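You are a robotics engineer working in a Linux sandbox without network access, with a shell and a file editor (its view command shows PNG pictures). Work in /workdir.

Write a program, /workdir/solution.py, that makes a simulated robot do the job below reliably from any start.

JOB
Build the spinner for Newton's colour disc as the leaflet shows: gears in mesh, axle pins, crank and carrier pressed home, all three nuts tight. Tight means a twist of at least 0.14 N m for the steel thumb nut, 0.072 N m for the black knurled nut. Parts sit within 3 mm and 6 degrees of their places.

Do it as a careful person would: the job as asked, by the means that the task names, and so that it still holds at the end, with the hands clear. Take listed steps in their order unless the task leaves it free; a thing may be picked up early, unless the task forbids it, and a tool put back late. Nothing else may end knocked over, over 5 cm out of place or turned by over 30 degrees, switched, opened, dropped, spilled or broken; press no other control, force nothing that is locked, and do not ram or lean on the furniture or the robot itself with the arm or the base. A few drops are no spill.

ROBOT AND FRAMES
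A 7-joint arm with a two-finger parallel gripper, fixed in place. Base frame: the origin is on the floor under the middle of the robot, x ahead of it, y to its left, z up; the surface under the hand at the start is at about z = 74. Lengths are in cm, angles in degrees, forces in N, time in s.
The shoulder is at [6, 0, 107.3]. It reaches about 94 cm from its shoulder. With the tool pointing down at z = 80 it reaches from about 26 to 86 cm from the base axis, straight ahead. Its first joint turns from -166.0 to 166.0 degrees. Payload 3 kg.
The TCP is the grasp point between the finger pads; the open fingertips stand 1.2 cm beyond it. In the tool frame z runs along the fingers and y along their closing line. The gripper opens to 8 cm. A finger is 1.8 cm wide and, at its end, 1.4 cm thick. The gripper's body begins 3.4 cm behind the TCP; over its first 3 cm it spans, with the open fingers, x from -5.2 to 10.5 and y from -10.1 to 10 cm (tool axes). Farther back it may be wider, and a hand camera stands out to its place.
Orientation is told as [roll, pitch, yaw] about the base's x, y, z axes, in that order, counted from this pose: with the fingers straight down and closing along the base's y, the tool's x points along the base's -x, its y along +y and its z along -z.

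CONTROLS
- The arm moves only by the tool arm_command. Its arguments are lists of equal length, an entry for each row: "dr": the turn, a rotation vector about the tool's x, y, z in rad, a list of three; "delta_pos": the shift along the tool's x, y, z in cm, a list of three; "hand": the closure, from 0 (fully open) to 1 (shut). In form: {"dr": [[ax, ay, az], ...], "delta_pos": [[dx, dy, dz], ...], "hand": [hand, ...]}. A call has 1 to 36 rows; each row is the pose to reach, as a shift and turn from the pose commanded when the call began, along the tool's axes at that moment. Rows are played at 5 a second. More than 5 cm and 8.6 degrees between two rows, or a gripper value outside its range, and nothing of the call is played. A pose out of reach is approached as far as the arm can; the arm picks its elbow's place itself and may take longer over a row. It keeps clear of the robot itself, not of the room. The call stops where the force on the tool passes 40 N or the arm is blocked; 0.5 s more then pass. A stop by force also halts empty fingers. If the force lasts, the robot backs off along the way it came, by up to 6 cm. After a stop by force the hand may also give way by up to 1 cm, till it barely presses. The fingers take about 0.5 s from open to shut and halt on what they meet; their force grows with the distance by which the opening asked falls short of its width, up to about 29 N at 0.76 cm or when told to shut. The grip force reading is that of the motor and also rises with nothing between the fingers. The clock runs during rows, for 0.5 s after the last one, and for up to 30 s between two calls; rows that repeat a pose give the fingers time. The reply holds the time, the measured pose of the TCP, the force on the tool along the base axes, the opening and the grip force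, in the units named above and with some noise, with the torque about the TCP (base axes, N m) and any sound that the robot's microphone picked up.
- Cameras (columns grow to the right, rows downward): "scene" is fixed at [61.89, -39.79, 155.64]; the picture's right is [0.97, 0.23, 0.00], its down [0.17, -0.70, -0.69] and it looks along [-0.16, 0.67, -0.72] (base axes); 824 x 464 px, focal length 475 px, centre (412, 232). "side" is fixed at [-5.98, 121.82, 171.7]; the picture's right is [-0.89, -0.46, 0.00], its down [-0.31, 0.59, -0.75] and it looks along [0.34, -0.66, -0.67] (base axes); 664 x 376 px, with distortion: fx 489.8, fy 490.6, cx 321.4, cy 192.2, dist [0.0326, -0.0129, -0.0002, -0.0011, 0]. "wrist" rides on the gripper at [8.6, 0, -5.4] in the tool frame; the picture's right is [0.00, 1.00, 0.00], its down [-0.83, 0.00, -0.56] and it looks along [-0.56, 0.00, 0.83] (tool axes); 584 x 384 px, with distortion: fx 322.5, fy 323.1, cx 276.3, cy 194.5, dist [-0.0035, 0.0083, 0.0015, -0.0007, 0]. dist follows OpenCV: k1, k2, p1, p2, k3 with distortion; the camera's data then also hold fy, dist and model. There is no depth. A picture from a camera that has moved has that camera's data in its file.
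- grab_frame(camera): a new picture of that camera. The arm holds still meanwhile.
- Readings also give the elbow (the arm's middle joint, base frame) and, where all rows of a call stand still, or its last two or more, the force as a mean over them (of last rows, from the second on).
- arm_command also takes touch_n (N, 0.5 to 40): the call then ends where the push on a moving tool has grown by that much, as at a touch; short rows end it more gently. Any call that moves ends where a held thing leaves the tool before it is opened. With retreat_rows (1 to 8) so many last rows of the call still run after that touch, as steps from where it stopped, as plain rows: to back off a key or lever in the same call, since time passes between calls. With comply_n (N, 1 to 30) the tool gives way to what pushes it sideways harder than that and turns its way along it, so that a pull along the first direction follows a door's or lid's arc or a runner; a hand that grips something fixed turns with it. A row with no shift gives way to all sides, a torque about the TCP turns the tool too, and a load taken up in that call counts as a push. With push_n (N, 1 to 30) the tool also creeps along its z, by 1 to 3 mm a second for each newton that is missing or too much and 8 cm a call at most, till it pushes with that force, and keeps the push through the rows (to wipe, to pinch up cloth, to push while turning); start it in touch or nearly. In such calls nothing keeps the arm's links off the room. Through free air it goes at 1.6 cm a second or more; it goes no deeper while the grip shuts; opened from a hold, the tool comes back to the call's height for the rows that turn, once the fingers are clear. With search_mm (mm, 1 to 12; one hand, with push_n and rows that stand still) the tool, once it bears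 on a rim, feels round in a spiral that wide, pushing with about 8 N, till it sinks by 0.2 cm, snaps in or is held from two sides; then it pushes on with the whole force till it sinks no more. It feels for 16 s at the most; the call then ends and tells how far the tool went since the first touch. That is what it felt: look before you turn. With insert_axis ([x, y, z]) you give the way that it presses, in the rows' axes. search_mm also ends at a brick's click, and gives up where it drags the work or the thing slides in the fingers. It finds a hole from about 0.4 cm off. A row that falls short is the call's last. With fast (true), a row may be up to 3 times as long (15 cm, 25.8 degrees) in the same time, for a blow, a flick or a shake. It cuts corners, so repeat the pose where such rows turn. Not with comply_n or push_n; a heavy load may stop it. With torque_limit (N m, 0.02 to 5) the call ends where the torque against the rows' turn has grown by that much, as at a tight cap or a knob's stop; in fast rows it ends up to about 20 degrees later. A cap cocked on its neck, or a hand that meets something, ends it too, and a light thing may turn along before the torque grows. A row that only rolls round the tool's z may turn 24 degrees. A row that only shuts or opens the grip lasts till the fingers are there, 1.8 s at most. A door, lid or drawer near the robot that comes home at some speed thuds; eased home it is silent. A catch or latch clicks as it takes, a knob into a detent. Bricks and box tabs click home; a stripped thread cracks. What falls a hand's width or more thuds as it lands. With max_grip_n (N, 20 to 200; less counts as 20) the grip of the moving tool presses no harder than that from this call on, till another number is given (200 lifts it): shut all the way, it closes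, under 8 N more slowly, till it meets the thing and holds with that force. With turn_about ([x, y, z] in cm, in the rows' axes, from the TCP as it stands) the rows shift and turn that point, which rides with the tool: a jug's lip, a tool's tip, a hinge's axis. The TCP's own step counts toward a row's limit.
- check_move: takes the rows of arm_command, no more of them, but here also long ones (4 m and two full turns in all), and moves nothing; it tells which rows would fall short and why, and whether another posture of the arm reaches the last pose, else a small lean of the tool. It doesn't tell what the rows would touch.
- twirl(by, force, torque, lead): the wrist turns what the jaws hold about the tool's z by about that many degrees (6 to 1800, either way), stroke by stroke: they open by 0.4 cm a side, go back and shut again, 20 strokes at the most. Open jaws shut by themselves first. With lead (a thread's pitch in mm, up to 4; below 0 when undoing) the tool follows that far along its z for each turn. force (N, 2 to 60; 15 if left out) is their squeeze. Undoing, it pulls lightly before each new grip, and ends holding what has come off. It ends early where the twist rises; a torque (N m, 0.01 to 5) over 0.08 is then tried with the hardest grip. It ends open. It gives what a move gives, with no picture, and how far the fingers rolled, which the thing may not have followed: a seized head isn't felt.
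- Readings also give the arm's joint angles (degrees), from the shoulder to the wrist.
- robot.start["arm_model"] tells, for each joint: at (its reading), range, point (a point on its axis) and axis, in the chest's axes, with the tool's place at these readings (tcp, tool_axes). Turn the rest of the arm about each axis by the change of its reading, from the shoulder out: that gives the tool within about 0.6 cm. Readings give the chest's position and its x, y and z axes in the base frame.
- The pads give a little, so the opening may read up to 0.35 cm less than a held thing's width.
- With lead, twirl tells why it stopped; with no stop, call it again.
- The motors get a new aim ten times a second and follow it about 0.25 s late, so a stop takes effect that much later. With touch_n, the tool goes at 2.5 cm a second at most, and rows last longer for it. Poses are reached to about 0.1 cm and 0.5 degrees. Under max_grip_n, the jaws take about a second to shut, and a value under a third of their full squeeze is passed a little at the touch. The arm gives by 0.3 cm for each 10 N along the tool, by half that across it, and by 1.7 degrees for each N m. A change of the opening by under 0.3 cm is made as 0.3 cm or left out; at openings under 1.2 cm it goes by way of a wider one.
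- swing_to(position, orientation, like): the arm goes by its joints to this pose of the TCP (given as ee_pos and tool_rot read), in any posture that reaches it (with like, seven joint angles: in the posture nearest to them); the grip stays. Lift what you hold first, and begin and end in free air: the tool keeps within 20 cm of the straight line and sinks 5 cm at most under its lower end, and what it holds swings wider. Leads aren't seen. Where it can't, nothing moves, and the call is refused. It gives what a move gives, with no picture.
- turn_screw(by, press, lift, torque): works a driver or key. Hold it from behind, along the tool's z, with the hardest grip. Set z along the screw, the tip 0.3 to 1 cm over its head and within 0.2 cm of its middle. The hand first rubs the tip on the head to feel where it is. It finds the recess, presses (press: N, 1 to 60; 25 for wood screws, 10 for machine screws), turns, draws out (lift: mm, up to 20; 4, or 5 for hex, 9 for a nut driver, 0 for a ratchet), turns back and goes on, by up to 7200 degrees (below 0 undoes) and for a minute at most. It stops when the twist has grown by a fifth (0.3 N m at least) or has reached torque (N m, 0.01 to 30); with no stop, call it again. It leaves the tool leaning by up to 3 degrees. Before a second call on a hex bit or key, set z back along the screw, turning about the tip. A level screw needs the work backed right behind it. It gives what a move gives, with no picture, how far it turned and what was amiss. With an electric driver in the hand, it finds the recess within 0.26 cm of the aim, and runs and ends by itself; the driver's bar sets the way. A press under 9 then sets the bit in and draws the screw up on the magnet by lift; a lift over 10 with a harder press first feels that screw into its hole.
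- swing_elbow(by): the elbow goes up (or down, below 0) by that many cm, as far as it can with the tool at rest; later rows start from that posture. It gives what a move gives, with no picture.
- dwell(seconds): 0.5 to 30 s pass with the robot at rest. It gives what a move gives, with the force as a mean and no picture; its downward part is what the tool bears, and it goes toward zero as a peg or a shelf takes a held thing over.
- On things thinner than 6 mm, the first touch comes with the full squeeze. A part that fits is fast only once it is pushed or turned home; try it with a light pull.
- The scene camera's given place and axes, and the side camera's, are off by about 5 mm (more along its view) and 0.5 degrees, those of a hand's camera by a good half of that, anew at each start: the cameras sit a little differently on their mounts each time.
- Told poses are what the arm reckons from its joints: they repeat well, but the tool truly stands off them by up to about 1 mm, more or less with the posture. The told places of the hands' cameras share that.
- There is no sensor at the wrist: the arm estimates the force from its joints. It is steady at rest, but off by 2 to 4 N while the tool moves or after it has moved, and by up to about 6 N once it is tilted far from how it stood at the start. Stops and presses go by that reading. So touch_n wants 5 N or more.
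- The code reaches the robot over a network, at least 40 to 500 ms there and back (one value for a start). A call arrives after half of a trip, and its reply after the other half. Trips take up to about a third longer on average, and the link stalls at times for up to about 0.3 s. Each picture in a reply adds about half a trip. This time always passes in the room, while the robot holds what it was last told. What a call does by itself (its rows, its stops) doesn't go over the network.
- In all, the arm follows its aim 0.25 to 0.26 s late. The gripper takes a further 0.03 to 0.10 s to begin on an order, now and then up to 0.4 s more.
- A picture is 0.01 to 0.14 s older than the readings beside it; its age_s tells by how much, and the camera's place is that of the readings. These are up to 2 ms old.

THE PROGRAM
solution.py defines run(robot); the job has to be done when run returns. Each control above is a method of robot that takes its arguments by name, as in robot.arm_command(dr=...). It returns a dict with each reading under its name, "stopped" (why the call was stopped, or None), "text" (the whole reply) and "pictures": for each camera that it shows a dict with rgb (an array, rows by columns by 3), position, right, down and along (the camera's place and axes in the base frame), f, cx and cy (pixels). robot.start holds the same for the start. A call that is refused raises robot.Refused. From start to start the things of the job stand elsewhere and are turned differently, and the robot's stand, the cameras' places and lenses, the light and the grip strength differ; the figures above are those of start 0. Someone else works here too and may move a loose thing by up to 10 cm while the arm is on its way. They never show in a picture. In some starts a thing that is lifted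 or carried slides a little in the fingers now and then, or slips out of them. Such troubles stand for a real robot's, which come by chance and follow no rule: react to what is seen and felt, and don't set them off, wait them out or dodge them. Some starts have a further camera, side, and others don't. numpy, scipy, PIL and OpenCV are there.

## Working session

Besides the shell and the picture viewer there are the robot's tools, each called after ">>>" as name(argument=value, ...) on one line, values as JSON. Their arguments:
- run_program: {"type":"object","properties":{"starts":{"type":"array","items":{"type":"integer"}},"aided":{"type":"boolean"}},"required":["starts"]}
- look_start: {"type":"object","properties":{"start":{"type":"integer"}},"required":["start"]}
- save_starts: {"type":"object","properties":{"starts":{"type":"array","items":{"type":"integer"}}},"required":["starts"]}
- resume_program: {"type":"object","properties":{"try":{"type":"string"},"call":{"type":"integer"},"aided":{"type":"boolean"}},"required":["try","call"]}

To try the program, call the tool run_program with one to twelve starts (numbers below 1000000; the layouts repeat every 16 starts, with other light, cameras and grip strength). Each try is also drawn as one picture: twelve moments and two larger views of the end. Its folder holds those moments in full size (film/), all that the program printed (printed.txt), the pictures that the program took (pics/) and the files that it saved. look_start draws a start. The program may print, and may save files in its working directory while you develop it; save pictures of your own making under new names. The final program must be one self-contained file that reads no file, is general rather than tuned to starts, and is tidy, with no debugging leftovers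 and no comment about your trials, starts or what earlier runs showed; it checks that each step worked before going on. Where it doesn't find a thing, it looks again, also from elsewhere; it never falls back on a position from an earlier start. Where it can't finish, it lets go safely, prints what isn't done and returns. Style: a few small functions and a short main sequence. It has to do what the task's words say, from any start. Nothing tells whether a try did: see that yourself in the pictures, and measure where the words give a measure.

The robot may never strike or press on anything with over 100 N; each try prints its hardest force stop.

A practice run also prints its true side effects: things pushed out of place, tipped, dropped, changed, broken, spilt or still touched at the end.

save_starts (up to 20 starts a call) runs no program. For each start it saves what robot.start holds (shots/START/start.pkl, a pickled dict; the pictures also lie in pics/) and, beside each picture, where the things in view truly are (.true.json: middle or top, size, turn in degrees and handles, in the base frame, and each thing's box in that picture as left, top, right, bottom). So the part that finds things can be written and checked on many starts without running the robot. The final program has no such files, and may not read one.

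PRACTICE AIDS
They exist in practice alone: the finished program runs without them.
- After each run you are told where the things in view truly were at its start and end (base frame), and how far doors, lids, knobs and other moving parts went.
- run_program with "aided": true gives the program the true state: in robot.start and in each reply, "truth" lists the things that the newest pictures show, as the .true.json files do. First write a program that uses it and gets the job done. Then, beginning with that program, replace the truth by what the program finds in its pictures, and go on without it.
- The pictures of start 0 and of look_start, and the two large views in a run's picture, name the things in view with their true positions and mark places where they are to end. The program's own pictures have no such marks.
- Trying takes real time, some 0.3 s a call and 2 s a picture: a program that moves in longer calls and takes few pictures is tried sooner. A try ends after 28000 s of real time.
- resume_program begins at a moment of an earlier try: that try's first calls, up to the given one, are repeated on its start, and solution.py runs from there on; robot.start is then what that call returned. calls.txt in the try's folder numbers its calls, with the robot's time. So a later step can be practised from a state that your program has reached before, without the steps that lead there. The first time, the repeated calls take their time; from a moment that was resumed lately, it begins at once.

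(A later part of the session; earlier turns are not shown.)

```bash
cd /workdir && sed -n 1,540p src/d_job.py
```

```text
# ---------------------------------------------------------------- knowing where things are

NEAR_SIDE = 70.0            # a low hand within this distance from the shoulder stays clear of the leaflet
TRACE = 0.2                 # the score under which a face is not where it is expected
FAINT = 0.26                # from which it may be anywhere else
FOUND = 0.36                # from which it counts as seen where it is expected
SPOTTED = 0.42              # and where it is not
TRACKED = 0.45              # the share of a plate's outline from which it counts as seen
SUNK = -0.4                 # a part that is lower than this against its seat is beside it


@dataclass
class Hold:
    """How a part sits in the fingers: ahead of the TCP and to its left, below it, and turned against the hand."""
    part: Part
    offset: np.ndarray
    below: float
    turn: float

    @property
    def frame(self):
        """The part's axes and origin in the tool's axes."""
        return tool_axes(-self.turn).T, np.r_[-self.offset[0], self.offset[1], self.below]


@dataclass
class Find:
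    """A part as it is seen resting on a floor."""
    pose: Pose
    floor: float
    place: np.ndarray
    score: float

    def point(self, point):
        """Where a point of the part is."""
        return at(self.place, self.pose.laid(point), self.floor)


class Bench:
    """What is known of the bench: the places of the plates and where each part is."""

    def __init__(self, robot):
        self.robot, self.arm = robot, Arm(robot)
        self.places = {}    # of the plates
        self.slid = {}      # how far the robot has slid each plate
        self.fitted = {}    # the parts on the base, and how far each stands over its seat
        self.strays = {}    # place and height of the parts that stand elsewhere than at home
        self.lost = {}      # where the parts that have to be searched for were last had
        self.hold = None
        self.failed = []    # the poses of the hand in which the present step has gone wrong
        self.tried = []     # and the finds that it has gone for in vain
        self.doubts = []
        self.aside = 0.0    # how far to the left of the TCP the fingers meet
        self.mesh = 0.0     # the turn at which the next gear meshes

    def spot(self, plate, x, y):
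        return np.r_[at(self.places[plate], [x, y, 0])[:2], self.places[plate][2]]

    def home_of(self, part):
        return self.spot(part.board, *part.home), BOARD_Z

    def seat_of(self, part):
        return self.spot(BASE, part.seat[0], 0), BASE_Z + part.seat[1]

    def where(self, part):
        if self.hold and part is self.hold.part:
            return held_at(self.arm, self.hold)
        return self.seat_of(part) if part in self.fitted else self.strays.get(part) or self.home_of(part)

    def at_home(self, part):
        return part not in [*self.fitted, *self.strays, *self.lost, self.hold and self.hold.part]

    def lose(self, part, position):
        self.fitted.pop(part, None)
        self.strays.pop(part, None)
        self.lost[part], self.hold = np.r_[position[:2], 0], None

    def floor_at(self, place):
        return max([TABLE_Z] + [plate.z for plate in PLATES if not plate.gap(self.places[plate], place[:2])])

    def is_level(self, find):
        return abs(find.floor - self.floor_at(find.point(find.pose.part.body).mean(0))) < 0.3

    def tries(self, find):
        """The finds at the same place that the hand has gone for in vain."""
        return [old for old in self.tried if np.linalg.norm((old.place - find.place)[:2]) < 2]

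    def likelihood(self, find):
        """A find's score, raised if it rests level on a floor, and lowered for each time that the hand has gone for it in vain."""
        part = find.pose.part
        level = (0.12 if part.top < 1.5 else 0.05) * (self.is_level(find) and find.pose in part.poses)
        return find.score + level - sum(0.03 + 0.05 * (old.pose is find.pose) for old in self.tries(find))

    def bodies(self, without=None):
        """The studs and the parts, as points on their cylinders."""
        known = [part for part in PARTS if part is not without and part not in self.lost]
        return solids(STUDS, self.places[BASE], BASE_Z) + [body for part in known for body in solids(part.bulk, *self.where(part))]

    def pegs(self, without=None):
        """The pegs that parts have left bare."""
        bare = [part for part in PARTS if part is not without and part.bottom >= 0 and not self.at_home(part)]
        return [peg for part in bare
                for peg in solids([(x, 1.2 if part in MATES else 0.4, 0, 1.7) for x, *_ in part.bulk], *self.home_of(part))]

    def obstacles(self, without=None):
        return np.vstack(self.bodies(without) + self.pegs())

    def patches(self, plate):
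        """What a plate looks like from above, with the parts that are on it."""
        patches = list(plate.patches)
        for part in PARTS:
            if part in self.fitted and plate is BASE or self.at_home(part) and plate is part.board:
                x, y = (part.seat[0], 0) if plate is BASE else part.home
                patches += [(x + dx, y, radius, MOTLEY if radius > 4 else part.face.colour) for dx, radius, _, _ in part.bulk]
        return patches

    def merits(self, poses, opening, part=None, more=()):
        """How good these poses (TCP, yaw, lean) are for gripping a part: room for the hand, little turning, and no failure there.

        A merit above 0 means that the hand touches nothing but the floor under its fingers, and none of some more points."""
        arm, merits = self.arm, np.full(len(poses), -np.inf)
        obstacles = np.vstack([self.obstacles(part), *more])
        tops, table = np.vstack([at(self.places[plate], plate.top, plate.z) for plate in PLATES]), GEAR_BOARD.top
        for k, (tcp, yaw, lean) in enumerate(poses):
            if arm.turns_to(yaw, tcp) and arm.spans(tcp, yaw, lean):
                floors = np.vstack([tops, table + [*tcp[:2], TABLE_Z]])
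                under = (np.linalg.norm((floors - tcp)[:, :2], axis=1) < 4) & (floors[:, 2] < tcp[2] - FINGERTIP + 0.05)
                points = np.vstack([obstacles, floors[~under]])
                points = np.vstack([points[np.linalg.norm(points - tcp, axis=1) < 20], tcp - 50 * UP])
                room = min(clearance(points, spot, tool_axes(yaw, lean), opening) for spot in (tcp, way_in(part, tcp, yaw, lean)))
                turn = arm.unwound(yaw, tcp) - arm.bearing(tcp) - np.mean(WRIST_TURNS)
                failures = sum(np.linalg.norm((pose[:3] - tcp)[:2]) < 3 and abs(wrap(pose[3] - yaw, 180)) < 10 for pose in self.failed)
                merits[k] = 40 * min(room, 0.5) + 4 * min(room, 1.3) - abs(turn) / 100 - 12 * failures
        return merits

    def best_yaw(self, tcp, yaws, opening, part=None):
        poses = [(tcp, yaw, 0) for yaw in yaws]
        return yaws[best_in_reach(self.arm, self.merits(poses, opening, part), poses)]

    def free_places(self, pose, turns):
        """The places on the plates, turned so against their bearing, at which a part keeps farthest from other things and from edges."""
        others, body, finds = KDTree(self.obstacles(pose.part)[:, :2]), pose.laid(pose.part.body)[::3], []
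        for plate, x, y, turn in itertools.product(PLATES, range(-10, 11, 2), range(-10, 11, 2), turns):
            spot = self.spot(plate, x, y)[:2]
            yaw = self.arm.bearing(spot) + turn
            place = np.r_[spot - turned(body.mean(0), yaw)[:2], yaw]
            points = at(place, body)[:, :2]
            room = min(others.query(points)[0].min(), plate.margin(self.places[plate], points), 5)
            finds.append(Find(pose, plate.z, place, room - max(abs(self.arm.distance(spot) - NEAR_SIDE + 6) - 5, 0) / 3))
        return sorted(finds, key=lambda find: -find.score)[:20 * len(turns)]


def way_in(part, tcp, yaw, lean):
    """From where the hand goes for a part: from above, or from behind if a big gear overhangs the grip."""
    return tcp + 1.5 * UP - 4 * tool_axes(yaw, lean)[:, 2] * (part is CRANK_SPINDLE)


def best_in_reach(arm, merits, *stages):
    """The number of the choice with the greatest merit whose poses, one from each stage, the arm can take."""
    for k in np.argsort(-merits)[:40]:
        if merits[k] > -np.inf and arm.reaches([poses[k] for poses in stages]):
            return k
    raise Mishap("the place is out of reach")


def look_at(arm, place, z=LOOK_Z, yaw=None, reach=REACH):
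    """A picture with the hand over a place, or as near to it as the arm reaches."""
    arm.hop(np.r_[arm.within(place, reach), z], arm.bearing(place) if yaw is None else yaw, 0)
    return arm.look()


def overview(arm, bearing, distance=64):
    """A picture from high up of the table round a spot."""
    return look_at(arm, arm.shoulder + min(distance - 22, 60) * heading(bearing), TABLE_Z + 36)


def survey(bench):
    """Finds the base and both boards, looking round from the bearing at which the fixed camera shows the base."""
    arm, sightings = bench.arm, {plate: [] for plate in PLATES}
    scene = View(bench.robot.start["pictures"]["scene"])
    first = arm.bearing(spot_plate(scene, BASE, BASE.patches, arm.shoulder, 110)[0])

    def merit(trio):
        apart = min(np.linalg.norm((a[0] - b[0])[:2]) for a, b in itertools.combinations(trio, 2))
        return sum(score for _, score, _ in trio) - 3 * (apart < 15)
    for turn in (30, 0, -30, -60, 60, 90, -90):
        view = overview(arm, np.clip(first + turn, -150, 150))
        for plate in PLATES:
            sightings[plate].append((*spot_plate(view, plate, bench.patches(plate), arm.shoulder + 65 * heading(arm.yaw), 45), view))
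        best = max(itertools.product(*sightings.values()), key=merit)
        if turn < 0 and merit(best) > 0 and min(score for _, score, _ in best) > (0.45 if turn == -90 else 0.55):
            break
    else:
        raise Trouble("the base and the two boards were not all found")
    bench.places = {plate: find_plate(view, plate, place, 2, 5)[0] for plate, (place, _, view) in zip(PLATES, best)}
    LOG("survey", turn, *[f"{bench.places[n]} {s:.2f}" for n, (p, s, _) in zip(PLATES, best)])


def calibrate(bench):
    """Learns how the hand camera sits on its mount from turning and shifting it over the base."""
    arm = bench.arm
    for _ in range(3):
        place = bench.places[BASE]
        bearing = arm.bearing(place)
        views = [look_at(arm, place + aside * heading(bearing + 90), LOOK_Z + rise, bearing + turn)
                 for turn, aside, rise in ((-70, 0, 8), (-70, -5, 0), (20, 6, 0), (20, -6, 0), (110, 5, 0), (170, 0, 0), (110, 0, 8))]
        mount, place, error = fit_mount(views, find_plate(views[0], BASE, place, 3, 6)[0])
        shares = [find_plate(view, BASE, place, 0, 0)[1] for view in views]
        LOG("mount", mount[:3], np.degrees(mount[3:]), place, error, np.array(shares))
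        if error < 0.3 and min(shares) > TRACKED:
            arm.mount, bench.places[BASE] = mount, place
            return
        seek_plate(bench, BASE)
    raise Trouble("the hand camera could not be calibrated on the base")


def track(bench, plate, view):
    """Brings a plate's place up to date from a view; tells whether it is still about there."""
    view = view.behind(bench.bodies())
    place, share = find_plate(view, plate, bench.places[plate], 0, 0)
    if share < 0.85:
        place, share = max((place, share), find_plate(view, plate, bench.places[plate], 2, 3), key=lambda fit: fit[1])
    in_sight = view.share(plate.face.outline, place, plate.z)
    LOG("   ", plate.name, place - bench.places[plate], f"{share:.2f} of {in_sight:.2f}")
    if share > TRACKED and in_sight > 0.1:
        bench.places[plate] = place
    return bench.places[plate] is place


def open_view(bench, plate, view):
    """This view, or one from farther aside if too much of a plate is hidden in it."""
    arm, part = bench.arm, bench.hold.part
    view, bodies = view.behind(solids(part.bulk, *bench.where(part))), bench.bodies(part)

    def merit(shift):
        share = view.behind([body - shift for body in bodies]).share(plate.face.outline, bench.places[plate] - shift, plate.z)
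        return min(share, 0.3) - np.linalg.norm(shift) / 80
    shifts = [np.zeros(3)] + [far * heading(angle) for far in (5, 9) for angle in range(0, 360, 45)]
    shift = max((shift for shift in shifts if arm.distance(arm.aim + shift) < REACH + 1), key=merit)
    if not shift.any():
        return view
    arm.hop(arm.aim + shift)
    return arm.look()


def seek_plate(bench, plate):
    """Finds a plate that has been moved; a held part that is in the way of that is set down."""
    arm, old = bench.arm, bench.places[plate]
    for turn in (0, 15, -15):
        view, fits = overview(arm, arm.bearing(old) + turn, arm.distance(old)), []
        for guess in (old, spot_plate(view, plate, bench.patches(plate), old, 34, old[2] + np.arange(-44, 45, 4))[0]):
            bench.places[plate] = guess
            fits.append(find_plate(view.behind(bench.bodies()), plate, guess, 3, 5))
        bench.places[plate], share = max(fits, key=lambda fit: fit[1])
        LOG("  SEEK", plate.name, bench.places[plate], bench.places[plate] - old, [round(f[1], 2) for f in fits])
        if share > TRACKED + 0.1:
            return
    bench.places[plate] = old
    if not bench.hold:
        raise Trouble(f"the {plate.name} was not found again")
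    set_down(bench, bench.hold.part, *bench.hold.frame)
    seek_plate(bench, plate)
    raise Mishap(f"the {plate.name} had been moved")


# ---------------------------------------------------------------- gripping and setting down

def take(arm, tcp, yaw, width, slack=1.2, approach=4):
    """Comes down round a thing of a known width and grips it."""
    arm.open_to(width + slack)
    arm.hop(tcp + approach * UP, yaw, 0)
    if not arm.move(tcp, step=0.5, touch_n=10):
        LOG("  BUMP", arm.position - tcp, arm.force, SAID(arm))
        raise Mishap("the hand met something on its way down")
    arm.settle(0.06)
    arm.grip(0)
    if not arm.holds(width):
        LOG("  MISS", arm.opening, SAID(arm))
        raise Mishap("the fingers missed their hold")


def scoop(arm, part, tcp, yaw, lean, width):
    """Grips a part whose place is only roughly known, with the fingers just clear of what they touch on the way down."""
    start = way_in(part, tcp, yaw, lean)
    arm.open_to(width + 2)
    arm.hop(np.r_[start[:2], max(start[2] + 2, LOOK_Z)], yaw, lean)
    if all(arm.move(point, step=0.5, touch_n=9) for point in (start, tcp + 1.5 * UP)):
        if not arm.move(tcp, step=0.25, touch_n=6):
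            arm.move(np.r_[tcp[:2], arm.position[2] + 0.1])
        arm.settle(0.06)
    if arm.position[2] < tcp[2] + 1.4:
        arm.grip(0)
    LOG("  scoop", arm.position - tcp, arm.opening, f"of {width:.1f} yaw {wrap(yaw - arm.bearing(tcp)):.0f} lean {lean}", SAID(arm))
    if arm.hand < 1 or arm.opening < 0.25:
        raise Mishap("the fingers missed their hold")


def carry(bench, part, body, goal, yaw, lean=0.0):
    """Carries a part, given by points in the tool's axes, slowly and no higher than it takes to clear what is on the way.

    From the bare table it first goes over the nearest plate, and so away from the table's edge."""
    arm, points, rows = bench.arm, bench.obstacles(part), [bench.arm.pose]
    if bench.floor_at(arm.aim) == TABLE_Z:
        tops = np.vstack([at(bench.places[plate], 0.9 * plate.top, arm.aim[2]) for plate in PLATES])
        rows += arm.rows_to(arm.pose, min(tops, key=lambda top: np.linalg.norm(top - arm.aim)), step=2.5)
    rows = np.array(rows + arm.rows_to(rows[-1], np.r_[goal[:2], arm.aim[2]], yaw, lean, step=2.5))
    for row in rows:
        axes = tool_axes(*row[3:])
        held = body @ axes.T
        under = KDTree(row[:2] + held[:, :2]).query(points[:, :2])[0] < 3
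        row[2] = points[under, 2].max(initial=BASE_Z) + 2.2 - min(held[:, 2].min(), -FINGERTIP)
        while clearance(points, row[:3], axes, arm.opening) < 1.5:
            row[2] += 1
    rows[[0, -1], 2] = np.maximum(rows[[0, -1], 2], [arm.aim[2], goal[2]])
    count = np.arange(len(rows))
    rows[:, 2] = (rows[:, 2] - 3 * abs(count[:, None] - count)).max(1)
    LOG("  carry", len(rows), np.round(rows[:, 2]).astype(int))
    arm.travel(arm.rows_to(arm.pose, rows[0, :3], step=2) + list(rows[1:]) + arm.rows_to(rows[-1], goal, step=2))


def release(arm, width):
    """Opens the fingers, draws them up and sets the hand upright."""
    arm.ease()
    arm.grip(width)
    arm.move(arm.aim + 4 * UP, step=1.5)
    arm.open_to(8)
    clear = np.r_[arm.within(arm.aim, REACH + 1), np.clip(arm.aim[2] + 5, LOOK_Z, CARRY_Z + 3)]
    arm.travel(arm.rows_to(arm.pose, clear, lean=0, step=3))


def lower(arm, goal):
    """Lowers the hand until it bears on something; gives how far it then is above the goal."""
    arm.move(np.r_[arm.aim[:2], goal[2] - 0.5], step=0.25, touch_n=7)
    LOG("  lower", arm.position - goal, arm.force, SAID(arm))
    return arm.position[2] - goal[2]


def feel_round(arm, width=3):
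    """Feels for an opening under the held part, in a spiral so many mm wide; tells whether it found one."""
    arm.push(12, [arm.pose] * 4, search_mm=width)
    LOG("  search", arm.force, SAID(arm))
    return "sank" in (arm.reply["stopped"] or "")


def enter(arm, goal, travel, width=3):
    """Lowers a held part until it has entered its seat; gives how far the hand then is above the goal."""
    for wider in (0, 2):
        gap = lower(arm, goal)
        if gap < travel - 0.4:
            return gap
        if feel_round(arm, width + wider):
            return lower(arm, goal)
        arm.move(goal + (gap + 0.4) * UP, step=0.3)
        arm.settle()
    raise Mishap("the part does not enter")


def set_down(bench, part, axes, origin, lean=0):
    """Sets down a part that has these axes and this origin in the tool's: at home if it needs that to stand, else on a free spot."""
    arm, (home, z) = bench.arm, bench.home_of(part)
    body, upright, sides = part.body @ axes.T + origin, tool_axes(0, lean) @ axes, np.arange(-60, 61, 15)
    keyed, in_line = part in (CRANK, BRIDGE), home[2] - np.degrees(np.arctan2(upright[1, 0], upright[0, 0]))
    yaws = in_line + np.arange(0, 360, part.face.period) if keyed else arm.bearing(home) + sides
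    homing = (part.bottom < 0 or keyed and not lean) and upright[2, 2] > 0.995 and any(arm.turns_to(yaw, home) for yaw in yaws)
    if homing:
        poses, costs = [(np.r_[home[:2], z] - tool_axes(yaw, lean) @ origin, yaw, lean) for yaw in yaws], 0
    else:
        choices = list(itertools.product(bench.free_places(part.poses[0], [0]), sides, (0, 5, 10, 15) if lean else [0]))
        poses = [(np.r_[spot.place[:2], spot.floor + max(1.6, -min(body @ tool_axes(0, lean + less)[2]))], spot.place[2] + side, lean + less)
                 for spot, side, less in choices]
        costs = np.array([less / 4 - 2 * spot.score for spot, _, less in choices])
    goal, yaw, lean = poses[best_in_reach(arm, bench.merits(poses, arm.opening + 1.2, part) - costs, poses)]
    carry(bench, part, body, goal + 4 * UP, yaw, lean)
    LOG("  set down", homing, goal, f"yaw {wrap(yaw - arm.bearing(goal)):.0f} lean {lean}", arm.opening, bench.merits([(goal, yaw, lean)], arm.opening + 1.2, part))
    if arm.move(goal + 2.1 * UP, step=0.5, touch_n=8):
        arm.settle()
    bench.lose(part, goal + tool_axes(yaw, lean) @ origin)
    if homing:
        enter(arm, goal, 0.85 if keyed else 1.4, 5)
    else:
        lower(arm, goal)
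    release(arm, arm.opening + 1.6)
    if homing:
        del bench.lost[part]


# ---------------------------------------------------------------- getting back a part that has fallen or been moved

def best_find(bench, views, poses, floors, centre, reach, yaws=None):
    """The pose and floor that match best."""
    finds = []
    for pose, floor in itertools.product(poses, floors):
        place, score = match_face(views, pose, floor, centre, reach, np.arange(0, pose.period or 1, 7.5) if yaws is None else yaws)
        finds.append(Find(pose, floor, place, score / pose.full))
    return max(finds, key=bench.likelihood)


def look_round(bench, spot, z, known):
    """Pictures of a spot from three sides, without the known bodies."""
    arm = bench.arm
    views = [look_at(arm, spot, z, arm.bearing(spot) + turn, NEAR_SIDE + 2).behind(known) for turn in (-75, 45, 165)]
    for plate, view in itertools.product(PLATES, views):
        if plate.gap(bench.places[plate], spot[:2]) < 6:
            track(bench, plate, view)
    return views


def examine(bench, part, lead):
    """How a part lies near a lead, on the table or a plate or leaning on its edge."""
    views, finds = look_round(bench, lead, LOOK_Z + 2, bench.bodies(part) + bench.pegs(part)), []
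    near_edge = min(abs(plate.margin(bench.places[plate], lead[:2])) for plate in PLATES) < 8
    floors = TABLE_Z + np.array([0, 0.45, 0.9, 1.35, 1.8, 2.2, 2.7, 3.15, 3.6, 4.05])
    for pose in part.poses + part.leaning * bool(near_edge):
        place = best_find(bench, views, [pose], floors[[0, 3, 5, 7] if pose in part.poses else [0, 5]], lead, 4).place
        finds.append(best_find(bench, views, [pose], floors, place, 1, yaws_of(pose, place[2], 4.5)))
    LOG("    examine", max(finds, key=bench.likelihood).place, *[f"| {f.pose.tip}: +{f.floor - TABLE_Z:.2f} {f.score:.2f}" for f in finds], TRUTH(bench, part))
    return max(finds, key=bench.likelihood)


def examine_top(bench, part, lead):
    """How a part lies near a lead on top of the fitted parts."""
    twins = [body for twin in bench.fitted if twin.name == part.name for body in solids(twin.bulk, *bench.where(twin))]
    views, finds = look_round(bench, lead, LOOK_Z + 7, twins), []
    top = max(part.seat[1] + part.face.z for part in bench.fitted)
    for pose in part.poses:
        rough = best_find(bench, views, [pose], BASE_Z + np.arange(1.2, top + 0.5, 0.55), lead, 7)
        finds.append(best_find(bench, views, [pose], rough.floor + np.arange(-0.5, 0.6, 0.25), rough.place, 1, yaws_of(pose, rough.place[2], 4.5)))
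    LOG("    examine", max(finds, key=bench.likelihood).place, *[f"| {f.pose.tip}: +{f.floor - TABLE_Z:.2f} {f.score:.2f}" for f in finds], TRUTH(bench, part))
    return max(finds, key=bench.likelihood)


def leads(bench, part, turn, least, seen):
    """Places round the one where a part was last had at which something looks like it, but for those seen already."""
    arm, last = bench.arm, bench.lost[part]
    for spot in [last] + [last + 17 * heading(arm.bearing(last) + angle) for angle in (180, 120, -120, 60, -60, 0)]:
        yaw = arm.bearing(spot) + turn
        view = look_at(arm, spot - 4 * heading(yaw), CARRY_Z, yaw, NEAR_SIDE + 2).behind(bench.bodies(part) + bench.pegs(part))
        for _ in range(2):
            lead = best_find(bench, [view.behind(seen)], part.poses, (TABLE_Z, BOARD_Z + 0.25), spot, 14)
            LOG("  SEARCH", part.name, spot[:2], lead.pose.tip, lead.floor, lead.place, lead.score)
            if lead.score < least or arm.distance(lead.place) > REACH + 7:
                break
            seen.append(lead.point(part.body))
            yield lead.place


def on_seat(bench, part):
    """Whether a part that was lost over its seat has dropped onto it; it then counts as fitted, but not as home."""
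    seat = bench.seat_of(part)[0]
    if np.linalg.norm((bench.lost[part] - seat)[:2]) > 3:
        return False
    look_at(bench.arm, seat)
    rise, score = inspect(bench, part, 3, seat[2])
    if score > FOUND and rise > SUNK:
        del bench.lost[part]
        bench.fitted[part] = rise
    return part in bench.fitted


def search(bench, part):
    """Finds a lost part: the first clear match, or the best one after looking all round twice."""
    finds, seen, last = [], [], bench.lost[part]

    def promise(find):
        return find.score - 0.04 * len(bench.tries(find)) - 0.002 * max(np.linalg.norm((last - find.place)[:2]) - 10, 0)
    for turn, least in ((0, SPOTTED - 0.03), (90, FAINT)):
        for lead in leads(bench, part, turn, least, seen):
            finds.append(examine(bench, part, lead))
            if promise(finds[-1]) > SPOTTED:
                return finds[-1]
        if not turn and on_seat(bench, part):
            raise Mishap(f"the {part.name} has dropped onto its seat")
        if not turn and len(bench.fitted) > 3 and BASE.gap(bench.places[BASE], last[:2]) < 2:
            finds.append(examine_top(bench, part, last))
            if promise(finds[-1]) > SPOTTED + 0.08:
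                return finds[-1]
    finds = [find for find in finds if find.score > FAINT]
    if not finds:
        raise Trouble(f"the {part.name} was not found")
    return max(finds, key=promise)


def leaned_grip(find):
    """The TCP's place, the yaw and the lean for taking a fallen part near its top."""
    tcp = find.point(find.pose.grips[-1])
    return np.r_[tcp[:2], max(tcp[2], find.floor + 1.62)], find.place[2], min(find.pose.tip, 45)


def find_again(bench, part):
    find = examine(bench, part, bench.lost[part])
    if find.score < FAINT:
        raise Mishap(f"the {part.name} is not where it was laid")
    return find


def drag_clear(bench, find):
    """Draws a flat part sideways under the shut fingertips, away from the plate that it lies next to."""
    arm, part = bench.arm, find.pose.part
    tcp = find.point(part.top * UP) + FINGERTIP * UP
    way = max((side * heading(find.place[2] + 90) for side in (-3, 3)),
              key=lambda way: min(plate.gap(bench.places[plate], (tcp + way)[:2]) for plate in PLATES))
    arm.open_to(0.2)
    arm.hop(np.r_[tcp[:2], LOOK_Z], bench.best_yaw(tcp, find.place[2] + np.arange(0, 360, 30), 0.2, part), 0)
    if arm.move(tcp + UP, step=0.5, touch_n=9) and lower(arm, tcp) < 0.5:
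        arm.push(8, arm.rows_to(arm.pose, arm.aim + way, step=0.2))
    LOG("  dragged", way, arm.position - tcp, arm.force, SAID(arm))
    bench.lose(part, arm.position)


def ways_to_hold(pose):
    """The holds (point, turn, width, cost) on a part as it lies: about its usual grips, or anywhere across or end to end."""
    askew = (0, 15, -15, 30, -30) if pose.period == 360 else range(0, 180, 180 if pose.period > 30 else 15)
    holds = [(point + shift * heading(turn), turn, pose.width, abs(turn) / 4 * (pose.period > 30) + 16 * shift ** 2)
             for point, turn, shift in itertools.product(pose.laid(pose.grips), askew, (0, 0.35, -0.35, 0.7, -0.7))]
    for turn in (0, 90) * (pose.period == 360):
        body = turned(pose.laid(pose.part.body), -turn)
        for x in np.arange(body[:, 0].min() + 0.1, body[:, 0].max(), 0.35):
            held = body[abs(body[:, 0] - x) < 0.9]
            left, right = (held[abs(held[:, 1] - end) < 0.2].mean(0) for end in (held[:, 1].max(), held[:, 1].min()))
            cost = 9 + 8 * ((left[0] - x) ** 2 + (right[0] - x) ** 2) + 2 * abs(left[2] - right[2])
            if np.ptp(held[:, 1]) < 7 and cost < 18:
                holds.append((turned(np.r_[x, (left + right)[1:] / 2], turn), turn, np.ptp(held[:, 1]).round(1), cost))
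    return holds


def lift_as_it_lies(bench, find):
    """Grips a part wherever there is room; taken askew, it turns into line. Gives how it lies then."""
    arm, pose, part = bench.arm, find.pose, find.pose.part
    grips, widths, costs = [], [], []
    for (point, turn, width, cost), flip, lean in itertools.product(ways_to_hold(pose), (0, 180), (0, 20, -20)):
        x, y, z = at(find.place, point, find.floor)
        grips.append((np.r_[x, y, max(z, find.floor + FINGERTIP + 0.1)], find.place[2] + turn + flip, lean))
        widths.append(width)
        costs.append(cost + abs(lean) / 4)
    merits, own = np.zeros(len(grips)), [find.point(part.body)] * (part is CRANK_SPINDLE)
    for width in set(widths):
        some = np.flatnonzero(np.equal(widths, width))
        merits[some] = bench.merits([grips[k] for k in some], min(width + 2, 8), part, own)
```

```bash
cd /workdir && sed -n 540,1063p src/d_job.py
```

```text
        merits[some] = bench.merits([grips[k] for k in some], min(width + 2, 8), part, own)
    best = best_in_reach(arm, merits - costs, grips)
    tcp, yaw, lean = grips[best]
    if part is BRIDGE and merits[best] < 0 and find.floor < TABLE_Z + 0.3:
        drag_clear(bench, find)
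        raise Mishap("the bridge lay too close to something")
    LOG("  lift", f"merit {merits[best]:.0f} cost {costs[best]:.0f} turn {wrap(yaw - find.place[2], 180):.0f}")
    scoop(arm, part, tcp - 0.5 * UP * (pose.tip > 0 and tcp[2] < find.floor + 1.5), yaw, lean, widths[best])
    turn = wrap(yaw - find.place[2], 90) * (pose.period == 360)
    return Find(pose, find.floor, np.r_[tcp[:2] + turned(find.place[:2] - tcp[:2], turn), find.place[2] + turn], find.score)


def lay_out(bench, find):
    """Moves a part as it lies to a free spot, turned so that the leaning hand can come at it; the bridge goes on its blocks."""
    arm, pose, part = bench.arm, find.pose, find.pose.part
    find = lift_as_it_lies(bench, find)
    body = (find.point(part.body) - arm.position) @ arm.axes
    offset = np.r_[(arm.position - find.place)[:2], max(arm.position[2] - find.floor, FINGERTIP + 0.1)]
    if part is BRIDGE:
        options = [Find(pose, BOARD_Z + part.bottom, bench.home_of(part)[0] + [0, 0, flip], 0) for flip in (0, 180)]
    else:
        options = bench.free_places(pose, np.arange(100, 181, 20))
    turns = [option.place[2] - find.place[2] for option in options]
    lays = [(turned(offset, turn) + [*option.place[:2], option.floor], arm.yaw + turn, arm.lean) for option, turn in zip(options, turns)]
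    stages = [lays, [leaned_grip(option) for option in options]] if pose.tip else [lays]
    merits = sum(bench.merits(poses, arm.opening + 2, part) for poses in stages) + [4 * option.score for option in options]
    best = best_in_reach(arm, merits, *stages)
    goal, yaw, lean = lays[best]
    carry(bench, part, body, goal + 3 * UP, yaw, lean)
    LOG("  lay", goal, wrap(options[best].place[2] - arm.bearing(goal)), arm.opening, f"merit {merits[best]:.0f} margin {options[best].score:.1f}")
    bench.lose(part, options[best].place)
    lower(arm, goal - 1.5 * UP)
    if part in (BRIDGE, DISC):
        press(arm, 8)
    release(arm, arm.opening + 1.6)


def way_up(bench, find, least):
    """A fallen part as the leaning hand would take it from the robot's side; None if that has not got some merit."""
    arm, pose, bearing = bench.arm, find.pose, bench.arm.bearing(find.place)
    ways = [Find(pose, find.floor, np.r_[find.place[:2], yaw], 0) for yaw in ([find.place[2]] if pose.period else bearing + np.arange(100, 181, 20))]
    merits = bench.merits([leaned_grip(way) for way in ways], pose.width + 2, pose.part)
    way = ways[merits.argmax()]
    LOG("  way up", merits.max(), wrap(way.place[2] - bearing), bench.is_level(find))
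    if pose in pose.part.poses[1:] and merits.max() > least and abs(wrap(way.place[2] - bearing)) > 70 and arm.reaches([leaned_grip(way)]):
        return way
    return None


def stand_up(bench, find):
    """Takes a fallen part with the hand leaning, leans the hand over the other way and sets the part down."""
    arm, pose, part = bench.arm, find.pose, find.pose.part
    tcp, yaw, lean = leaned_grip(find)
    scoop(arm, part, tcp, yaw, lean, pose.width)
    origin = (find.point(np.zeros(3)) - arm.position) @ tool_axes(yaw, lean)
    origin[1] = bench.aside - pose.axes[1] @ pose.grips[-1]
    set_down(bench, part, tool_axes(0, lean).T @ pose.axes, origin, max(lean - pose.tip, -60))


def stands_free(bench, find):
    """Whether a part stands level and within reach, with room for the usual grip."""
    part = find.pose.part
    tcp = grip_point(part, find.place, find.floor - part.bottom, True)
    merits = bench.merits([(tcp, yaw, 0) for yaw in grip_yaws(part, find.place[2])], part.width + 1.2, part)
    return not find.pose.tip and bench.is_level(find) and merits.max() > 4 and bench.arm.distance(tcp) < REACH


def fell_home(bench, part):
    """Whether a part that was lost near its place on the board is there."""
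    home = bench.home_of(part)[0]
    if np.linalg.norm((bench.lost[part] - home)[:2]) > 15:
        return False
    view = look_at(bench.arm, home, LOOK_Z, bench.arm.bearing(home) + 44)
    if not track(bench, part.board, view):
        seek_plate(bench, part.board)
        view = look_at(bench.arm, bench.home_of(part)[0], LOOK_Z, bench.arm.bearing(home) + 44)
    score = find_face(view, part.face, BOARD_Z, bench.home_of(part)[0], part.play)[1]
    LOG("  at home?", score)
    return score > FOUND


def recover(bench, part):
    """Finds a lost part and leaves it standing at a known place."""
    if fell_home(bench, part):
        del bench.lost[part]
        return
    find, just_laid = search(bench, part), False
    for _ in range(8):
        trusted = just_laid or not bench.tries(find)
        bench.tried.append(find)
        home, z = bench.home_of(part)
        at_home = np.linalg.norm((find.place - home)[:2]) < part.play + 0.15 and abs(find.floor - part.bottom - z) < 0.7
        if trusted and (at_home and not find.pose.tip or stands_free(bench, find)):
            del bench.lost[part]
            if not at_home:
                bench.strays[part] = (find.place, find.floor - part.bottom)
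            return
        way = way_up(bench, find, 0 if just_laid else 14) if just_laid or bench.is_level(find) else None
        if way:
            stand_up(bench, way)
        else:
            lay_out(bench, find)
        bench.tried.pop()
        if part not in bench.lost:
            return
        find, just_laid = find_again(bench, part), not way
    raise Mishap(f"the {part.name} does not stay upright")


# ---------------------------------------------------------------- sliding the base and the boards

def slide(bench, plate, way):
    """Slides a plate over the table by its nearest stud or peg, with the fingers closing along the way."""
    arm = bench.arm
    x, y, width, z = min(plate.handles, key=lambda handle: arm.distance(bench.spot(plate, *handle[:2])))
    tcp = np.r_[bench.spot(plate, x, y)[:2], plate.z + z]
    yaw = bench.best_yaw(tcp, np.degrees(np.arctan2(way[1], way[0])) + np.array([90, -90]), width + 2)
    if not track(bench, plate, look_at(arm, tcp, LOOK_Z, yaw)):
        return seek_plate(bench, plate)
    before = bench.places[plate]
    tcp[:2] = bench.spot(plate, x, y)[:2]
    take(arm, tcp, yaw, width, 2.0)
    arm.move(tcp + [*way, 0], step=0.5)
    LOG("  slid", plate.name, way, arm.position - tcp, arm.force, arm.opening, SAID(arm))
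    bench.places[plate] = before + (arm.position - tcp) * [1, 1, 0]
    release(arm, width + 2)
    seek_plate(bench, plate)
    bench.slid[plate] = bench.slid.get(plate, 0) + (bench.places[plate] - before)[:2]


def bring_near(bench, plate, spots):
    """Slides a plate by the shortest free way until these spots (x, y) on it are within reach."""
    arm = bench.arm

    def farthest(way):
        return max(arm.distance(bench.spot(plate, *spot)[:2] + way) for spot in spots)

    def free(way):
        others = [at(bench.places[other], other.top) for other in PLATES if other is not plate]
        points = np.vstack(others + [at(place, ring(2, 0)[:, :3]) for place, _ in bench.strays.values()])[:, :2]
        return all(plate.gap(bench.places[plate] + [*(way * part), 0], points) > 0.8 * part for part in (0.5, 1))
    for _ in range(4):
        if farthest(0) <= REACH:
            return
        inward = arm.bearing(bench.places[plate]) + 180
        ways = (length * heading(inward + turn)[:2] for length in np.arange(1.5, 22, 0.5) for turn in (0, 15, -15, 30, -30, 45, -45, 60, -60))
        way = next((way for way in ways if farthest(way) < REACH - 1.5 and free(way)), None)
        if way is None:
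            break
        slide(bench, plate, way)
    raise Trouble(f"the {plate.name} could not be brought within reach")


def put_back(bench):
    for plate in (GEAR_BOARD, NUT_BOARD):
        for _ in range(3):
            if np.linalg.norm(bench.slid.get(plate, 0)) > 3:
                slide(bench, plate, -bench.slid[plate])


# ---------------------------------------------------------------- fetching a part

def grip_yaws(part, yaw):
    """The hand's yaws at which a part that is turned so can be gripped."""
    return yaw + np.arange(0, 360, {BRIDGE: 180, CRANK: 180, BLUE_GEAR: 30, YELLOW_GEAR: 30}.get(part, 15))


def grip_point(part, place, z, on_floor):
    return np.r_[place[:2], z + max(part.grip_z, (part.bottom + FINGERTIP + 0.1) * on_floor)]


def locate(bench, part):
    """Looks at a loose part from above, and searches for it if need be; gives its exact place and height."""
    arm, misses = bench.arm, 0
    for _ in range(8):
        if part in bench.lost:
            recover(bench, part)
        at_home = bench.at_home(part)
        if at_home and arm.distance(bench.where(part)[0]) > REACH:
            bring_near(bench, part.board, [p.home for p in PARTS if p.board is part.board and bench.at_home(p)])
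        place, z = bench.where(part)
        yaw = bench.best_yaw(np.r_[place[:2], z + part.grip_z], grip_yaws(part, place[2]), part.width + 1.2, part)
        view = look_at(arm, place, max(LOOK_Z, z + 11), yaw + 90 * (misses % 2) * np.sign(wrap(arm.bearing(place) + 44 - yaw)))
        if at_home and not track(bench, part.board, view):
            seek_plate(bench, part.board)
            continue
        place, z = bench.where(part)
        found, score = find_face(view.behind([] if at_home else bench.bodies(part)), part.face, z, place, part.play if at_home else 1.2)
        LOG(" ", part.name, "seen", found - place, f"{score:.2f} yaw {arm.yaw - arm.bearing(place):.0f}")
        if score > (FAINT if misses % 2 else FOUND):
            return found if part.face.period else np.r_[found[:2], place[2]], z
        misses += 1
        if misses % 2 == 0:
            bench.lose(part, place)
    raise Trouble(f"the {part.name} was not found")


def take_stock(bench):
    """Looks over both boards, and finds the parts that are missing from them."""
    for board in (NUT_BOARD, GEAR_BOARD):
        view = look_at(bench.arm, bench.spot(board, 0, -8), CARRY_Z + 2)
        if not track(bench, board, view):
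            seek_plate(bench, board)
        for part in PARTS:
            place, z = bench.where(part)
            if part.board is board and part.home[1] < 0 and bench.arm.distance(place) < REACH:
                score = match_face([view], part.face, z, place, 0.4, yaws_of(part.face, place[2], 15))[1]
                LOG("  stock", part.name, score)
                if score < TRACE:
                    locate(bench, part)


def mesh_yaw(bench, part):
    """The turn at which a gear's tooth points into a gap of the pinion that it is to mesh with."""
    mate, face = MATES[part]
    view = look_at(bench.arm, bench.seat_of(mate)[0], LOOK_Z, bench.arm.yaw)
    seat, z = bench.seat_of(mate)
    found, _ = find_face(view, face, z, seat, 0.4)
    LOG("  mate", found[:2] - seat[:2], wrap(found[2] - seat[2] + 15, 30))
    return -wrap(found[2] - seat[2] + 15, 30) * 12 / 28


def grasp(bench, part, place, z):
    """Grips a part that stands at a place and height."""
    arm = bench.arm
    tcp = grip_point(part, place, z, part in bench.strays)
    yaw = bench.best_yaw(tcp, grip_yaws(part, place[2]), part.width + 1.2, part)
    approach = 8 if part in bench.strays else 4
    bench.lose(part, place)
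    take(arm, tcp - bench.aside * heading(yaw + 90), yaw, part.width, approach=approach)
    del bench.lost[part]
    ahead = (place[:2] - arm.position[:2]) @ heading(yaw)[:2]
    bench.hold = Hold(part, np.array([ahead, bench.aside]), arm.position[2] - z, place[2] - yaw)
    LOG("  grip", arm.opening, arm.force, bench.hold)


def pick(bench, part):
    arm = bench.arm
    if part in MATES:
        bench.mesh = mesh_yaw(bench, part)
    grasp(bench, part, *locate(bench, part))
    bench.tried.clear()
    if not arm.move(arm.aim + 2.2 * UP, step=0.6):
        raise Mishap("the part could not be lifted: " + arm.reply["stopped"])


def held_at(arm, hold):
    """The place and height of a held part."""
    yaw = arm.reply["tool_rot"][2]
    return np.r_[arm.position[:2] + turned(hold.offset, yaw), yaw + hold.turn], arm.position[2] - hold.below


def check_hold(bench, view):
    """Sees how the part sits in the fingers by now; tells whether it could be made out."""
    arm, hold, part = bench.arm, bench.hold, bench.hold.part
    if not arm.holds(part.width):
        raise Mishap("the part has left the fingers")
    place, z = held_at(arm, hold)
    rise, found, score = find_rise(view, part.face, z, place, np.arange(0.15, -0.5, -0.15), 2 * (part in MATES))
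    shift = turned(found[:2] - place[:2], -arm.yaw)
    LOG("  in hand", shift + hold.offset * [0, 1], f"rise {rise:.2f} turn {found[2] - place[2] if part.face.period else 0:.2f} score {score:.2f} open {arm.opening}")
    if score < TRACE or part in PINS:
        return False
    hold.below -= rise
    hold.offset[1] += shift[1]
    hold.turn += found[2] - place[2] if part in MATES else 0
    bench.aside += (hold.offset[1] - bench.aside) / 3
    return True


def present(bench, part):
    """Brings a part to just over its seat; gives the TCP's place when it is home."""
    if not bench.hold:
        bring_near(bench, BASE, [(-STUD_X, 0), (STUD_X, 0)])
        pick(bench, part)
    arm, hold = bench.arm, bench.hold
    for _ in range(3):
        seat, z = bench.seat_of(part)
        yaws = [seat[2] - hold.turn] if part is CRANK and arm.turns_to(seat[2] - hold.turn, seat) else grip_yaws(part, seat[2])
        yaw = bench.best_yaw(np.r_[seat[:2], z + hold.below], yaws, part.width + 1.2, part)
        axes, origin = hold.frame
        carry(bench, part, part.body @ axes.T + origin, np.r_[seat[:2], CARRY_Z], yaw)
        view = arm.look()
        seen = check_hold(bench, view)
        if track(bench, BASE, open_view(bench, BASE, view)):
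            break
        seek_plate(bench, BASE)
    else:
        raise Mishap("the base is not seen well enough")
    seat, z = bench.seat_of(part)
    if part in MATES or part is BRIDGE:
        yaw += wrap(seat[2] + bench.mesh * (part in MATES) - yaw - hold.turn, part.face.period)
    goal = np.r_[seat[:2] - turned(hold.offset, yaw), z + hold.below]
    arm.hop(goal + (part.travel + 2.5) * UP, yaw)
    if arm.move(goal + (part.travel + (0.4 if seen else 1.0)) * UP, step=0.5, touch_n=8):
        arm.settle()
    return goal


def grip_anew(bench, part):
    """Grips a part that is on its seat but not home; gives the TCP's place when it is home."""
    (seat, z), rise = bench.seat_of(part), bench.fitted[part]
    if part is CRANK:
        seat[2] += crank_turn(bench)
    grasp(bench, part, seat, z + rise)
    return np.r_[bench.arm.aim[:2], z + bench.hold.below]


# ---------------------------------------------------------------- joining; each way tells whether the part was felt to go home

def press(arm, force):
    """Presses down, and gives way to what pushes the hand aside."""
    arm.push(force, [arm.pose + np.r_[arm.force[:2] * GIVE * (arm.force[2] > 10), 0, 0, 0]] * 7)


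def wiggle(arm, angle):
    arm.push(6, [arm.pose + [0, 0, 0, angle * np.sin(a), 0] for a in np.linspace(0, 2 * np.pi, 17)])
    LOG("  wiggle", arm.force, SAID(arm))


def slide_on(arm, part, goal):
    """Lowers a held part onto its seat, feeling for the way where it catches."""
    gap = enter(arm, goal, part.travel)
    for attempt in range(4):
        if gap < 0.3:
            break
        if part in MATES and gap < 1.2 or part is BRIDGE and attempt % 2:
            wiggle(arm, 1.5 if part is BRIDGE else 7)
        elif not feel_round(arm):
            arm.move(goal + (gap + 0.1) * UP, step=0.3)
        gap = lower(arm, goal)
    if part in BUSHES:
        press(arm, 12)
        press(arm, 25)
        gap = arm.position[2] - goal[2]
        LOG("  bush press", arm.position - goal, arm.force, SAID(arm))
    return abs(gap) < 0.3 and arm.holds(part.width)


def press_on(arm, part, goal):
    """Enters a held part into a tight fit and presses it until it snaps home."""
    enter(arm, goal, part.travel)
    for force in (15, 25, 30, 30, 30, 30):
        press(arm, force)
        LOG("  press", force, arm.position - goal, arm.force, SAID(arm))
        if "snap" in arm.heard:
            return True
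    return False


def screw_on(arm, part, goal):
    """Screws a thumb nut down until it has twice in a row withstood more than the twist that it needs."""
    enter(arm, goal, part.travel)
    tight = 0
    for _ in range(7):
        why = arm.twirl(by=1800, force=25, torque=0.22, lead=1.0)
        LOG("  twirl", arm.position - goal, arm.force, SAID(arm))
        tight = tight + 1 if "rose to the torque" in why else 0
        if tight == 2 or "nothing" in why:
            break
        arm.move(np.r_[arm.aim[:2], max(arm.aim[2], goal[2])])
    return tight == 2


def wind_back(arm, part, spot, force):
    """Lets go of a nut, rolls the hand back for a full stroke, grips the nut anew and bears down on it."""
    arm.ease()
    arm.grip(part.width + 0.8)
    arm.move(spot)
    arm.roll(arm.bearing(spot) + WRIST_TURNS[1] - 12 - arm.yaw)
    arm.settle(0.06)
    arm.grip(0)
    if not arm.holds(part.width):
        raise Mishap("the nut has left its stud")
    arm.push(force, [arm.pose] * 4)


def screw_on_spindle(arm, part, goal):
    """Screws the black nut down and tightens it. The spindle would turn along, so the hand brakes it by bearing on the nut."""
    enter(arm, goal, part.travel)
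    spot = np.r_[arm.aim[:2], goal[2] + 0.1]
    for _ in range(10):
        wind_back(arm, part, spot, 10)
        arm.roll(-264, push_n=10)
        LOG("  stroke", arm.position - goal, arm.force, SAID(arm))
    for aside in (0.3, 0.4, 0.5):
        wind_back(arm, part, spot, 30)
        arm.push(30, [arm.pose + np.r_[aside * heading(arm.bearing(spot)), 0, 0]] * 4)
        arm.roll(-90, step=4, push_n=30, torque_limit=0.4)
        LOG("  loaded", arm.position - goal, arm.force, arm.reply["wrist_torque"], SAID(arm))
        held = [not arm.roll(-18, step=3, push_n=30, torque_limit=0.12) for _ in range(4)]
        LOG("  held", held, arm.force, arm.heard)
        arm.move(np.r_[spot[:2], arm.aim[2]], step=0.2)
        if sum(held) >= 3:
            return True
    return False


JOINS = {**dict.fromkeys([*PINS, CRANK, CARRIER], press_on), **dict.fromkeys(THUMB_NUTS, screw_on), BLACK_NUT: screw_on_spindle}


# ---------------------------------------------------------------- the steps of the job

def inspect(bench, part, gap, yaw):
    """How far over its seat a part is seen to stand, which can't be much more than the gap that was felt; and the score."""
    view = bench.arm.look()
    track(bench, BASE, view)
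    seat, z = bench.seat_of(part)
    rises = np.arange(-0.15, np.clip(gap, 0, 3) + 0.6, 0.15)
    rise, _, score = find_rise(view, part.face, z, np.r_[seat[:2], yaw], rises, 2 if part is BRIDGE else 15)
    LOG("  seated", f"rise {rise:.2f} score {score:.2f}")
    return rise, score


def fit(bench, part):
    """Joins a part, and checks by feel and by sight that it is home."""
    arm, again = bench.arm, part in bench.fitted
    goal = grip_anew(bench, part) if again else present(bench, part)
    felt_home = JOINS.get(part, slide_on)(arm, part, goal)
    gap, yaw = arm.position[2] - goal[2], bench.where(part)[0][2]
    bench.hold, bench.fitted[part] = None, gap
    release(arm, part.width + 1.2)
    rise, score = inspect(bench, part, gap, yaw)
    bench.fitted[part] = rise if score > FOUND else max(gap, 0)
    if felt_home and (again or bench.fitted[part] < 0.3):
        return
    if not felt_home and (score < TRACE or rise < SUNK):
        bench.lose(part, goal)
    elif again and gap < 0.2:
        return bench.doubts.append(f"the {part.name} is on its seat, but was not felt to be fast")
    raise Mishap(f"the {part.name} is not home")


def crank_turn(bench):
    """How far the crank is turned from the way that the leaflet shows."""
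    view = look_at(bench.arm, bench.seat_of(CRANK)[0], CARRY_Z, bench.arm.bearing(bench.seat_of(CRANK)[0]) + 44)
    track(bench, BASE, view)
    seat, z = bench.seat_of(CRANK)
    place, score = match_face([view], CRANK.face, z, seat, 0.25, seat[2] + np.arange(-180, 180, 2))
    LOG("  crank", place - seat, score)
    return place[2] - seat[2] if score > FAINT else 0.0


def set_crank(bench):
    """Turns the crank back by what tightening the black nut has turned it."""
    arm = bench.arm
    for _ in range(3):
        turn = crank_turn(bench)
        if abs(turn) < 3:
            return
        seat, z = bench.seat_of(CRANK)
        tcp, back = np.r_[seat[:2], z + CRANK.grip_z], np.clip(-turn, -100, 100)
        yaws = [yaw for yaw in grip_yaws(CRANK, seat[2] + turn) if abs(arm.unwound(yaw, tcp) + back - arm.bearing(tcp) - 44) < 144]
        take(arm, tcp, bench.best_yaw(tcp, yaws, CRANK.width + 1.2, CRANK), CRANK.width)
        arm.roll(back, step=3, torque_limit=0.8)
        LOG("  turned", arm.force, SAID(arm))
        release(arm, CRANK.width + 1.2)


def back_off(bench, start_over):
    """Gets the hand clear after a mishap. A part that it still has as it should is kept, unless the step is to start over."""
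    arm, hold = bench.arm, bench.hold
    has_something = arm.hand == 1 and arm.opening > 0.25
    if hold and (arm.holds(hold.part.width) or has_something and arm.position[2] > LOOK_Z):
        arm.move(np.r_[arm.aim[:2], max(arm.aim[2], CARRY_Z)], step=1.0)
        if start_over or not arm.holds(hold.part.width):
            set_down(bench, hold.part, *hold.frame)
        return
    if has_something and bench.lost:
        arm.move(np.r_[arm.aim[:2], TABLE_Z + FINGERTIP], step=0.4, touch_n=7)
    for part in [hold.part] if hold else list(bench.lost) * (arm.hand == 1):
        bench.lose(part, arm.position)
    release(arm, arm.opening + 1.2)


def persist(step, bench, *what):
    """Does a step, and tries it anew after a mishap."""
    last, bench.failed = None, []
    for attempt in range(12):
        try:
            if last:
                back_off(bench, attempt % 3 == 0)
            return step(bench, *what)
        except Mishap as mishap:
            LOG("  MISHAP", mishap, bench.arm.position, bench.arm.opening, SAID(bench.arm))
            print(f"At {bench.arm.reply['time_s']:.0f} s: {mishap}.")
            last = mishap
            bench.failed.append(bench.arm.pose)
    raise Trouble(last)


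def assemble(bench):
    for part in PARTS:
        if part not in bench.fitted:
            persist(fit, bench, part)
    persist(set_crank, bench)


def leave(bench):
    """Puts down what the hand still has, slides the boards back and lifts the hand clear."""
    if bench.hold or bench.arm.hand == 1:
        back_off(bench, True)
    put_back(bench)
    overview(bench.arm, bench.arm.bearing(bench.places.get(BASE, bench.arm.aim)))


def run(robot):
    bench = Bench(robot)
    try:
        survey(bench)
        calibrate(bench)
        persist(take_stock, bench)
        assemble(bench)
        print("All parts are fitted and the three nuts are tight.")
    except Trouble as trouble:
        LOG("NOT DONE", trouble)
        print(f"Not done: {trouble}. Still to fit:", ", ".join(part.name for part in PARTS if part not in bench.fitted) or "nothing")
    try:
        persist(leave, bench)
    except Trouble as trouble:
        print(f"The bench is not tidy: {trouble}.")
    for doubt in bench.doubts:
        print(f"Not sure: {doubt}.")
    LOG("END", bench.doubts, SAID(bench.arm))
```

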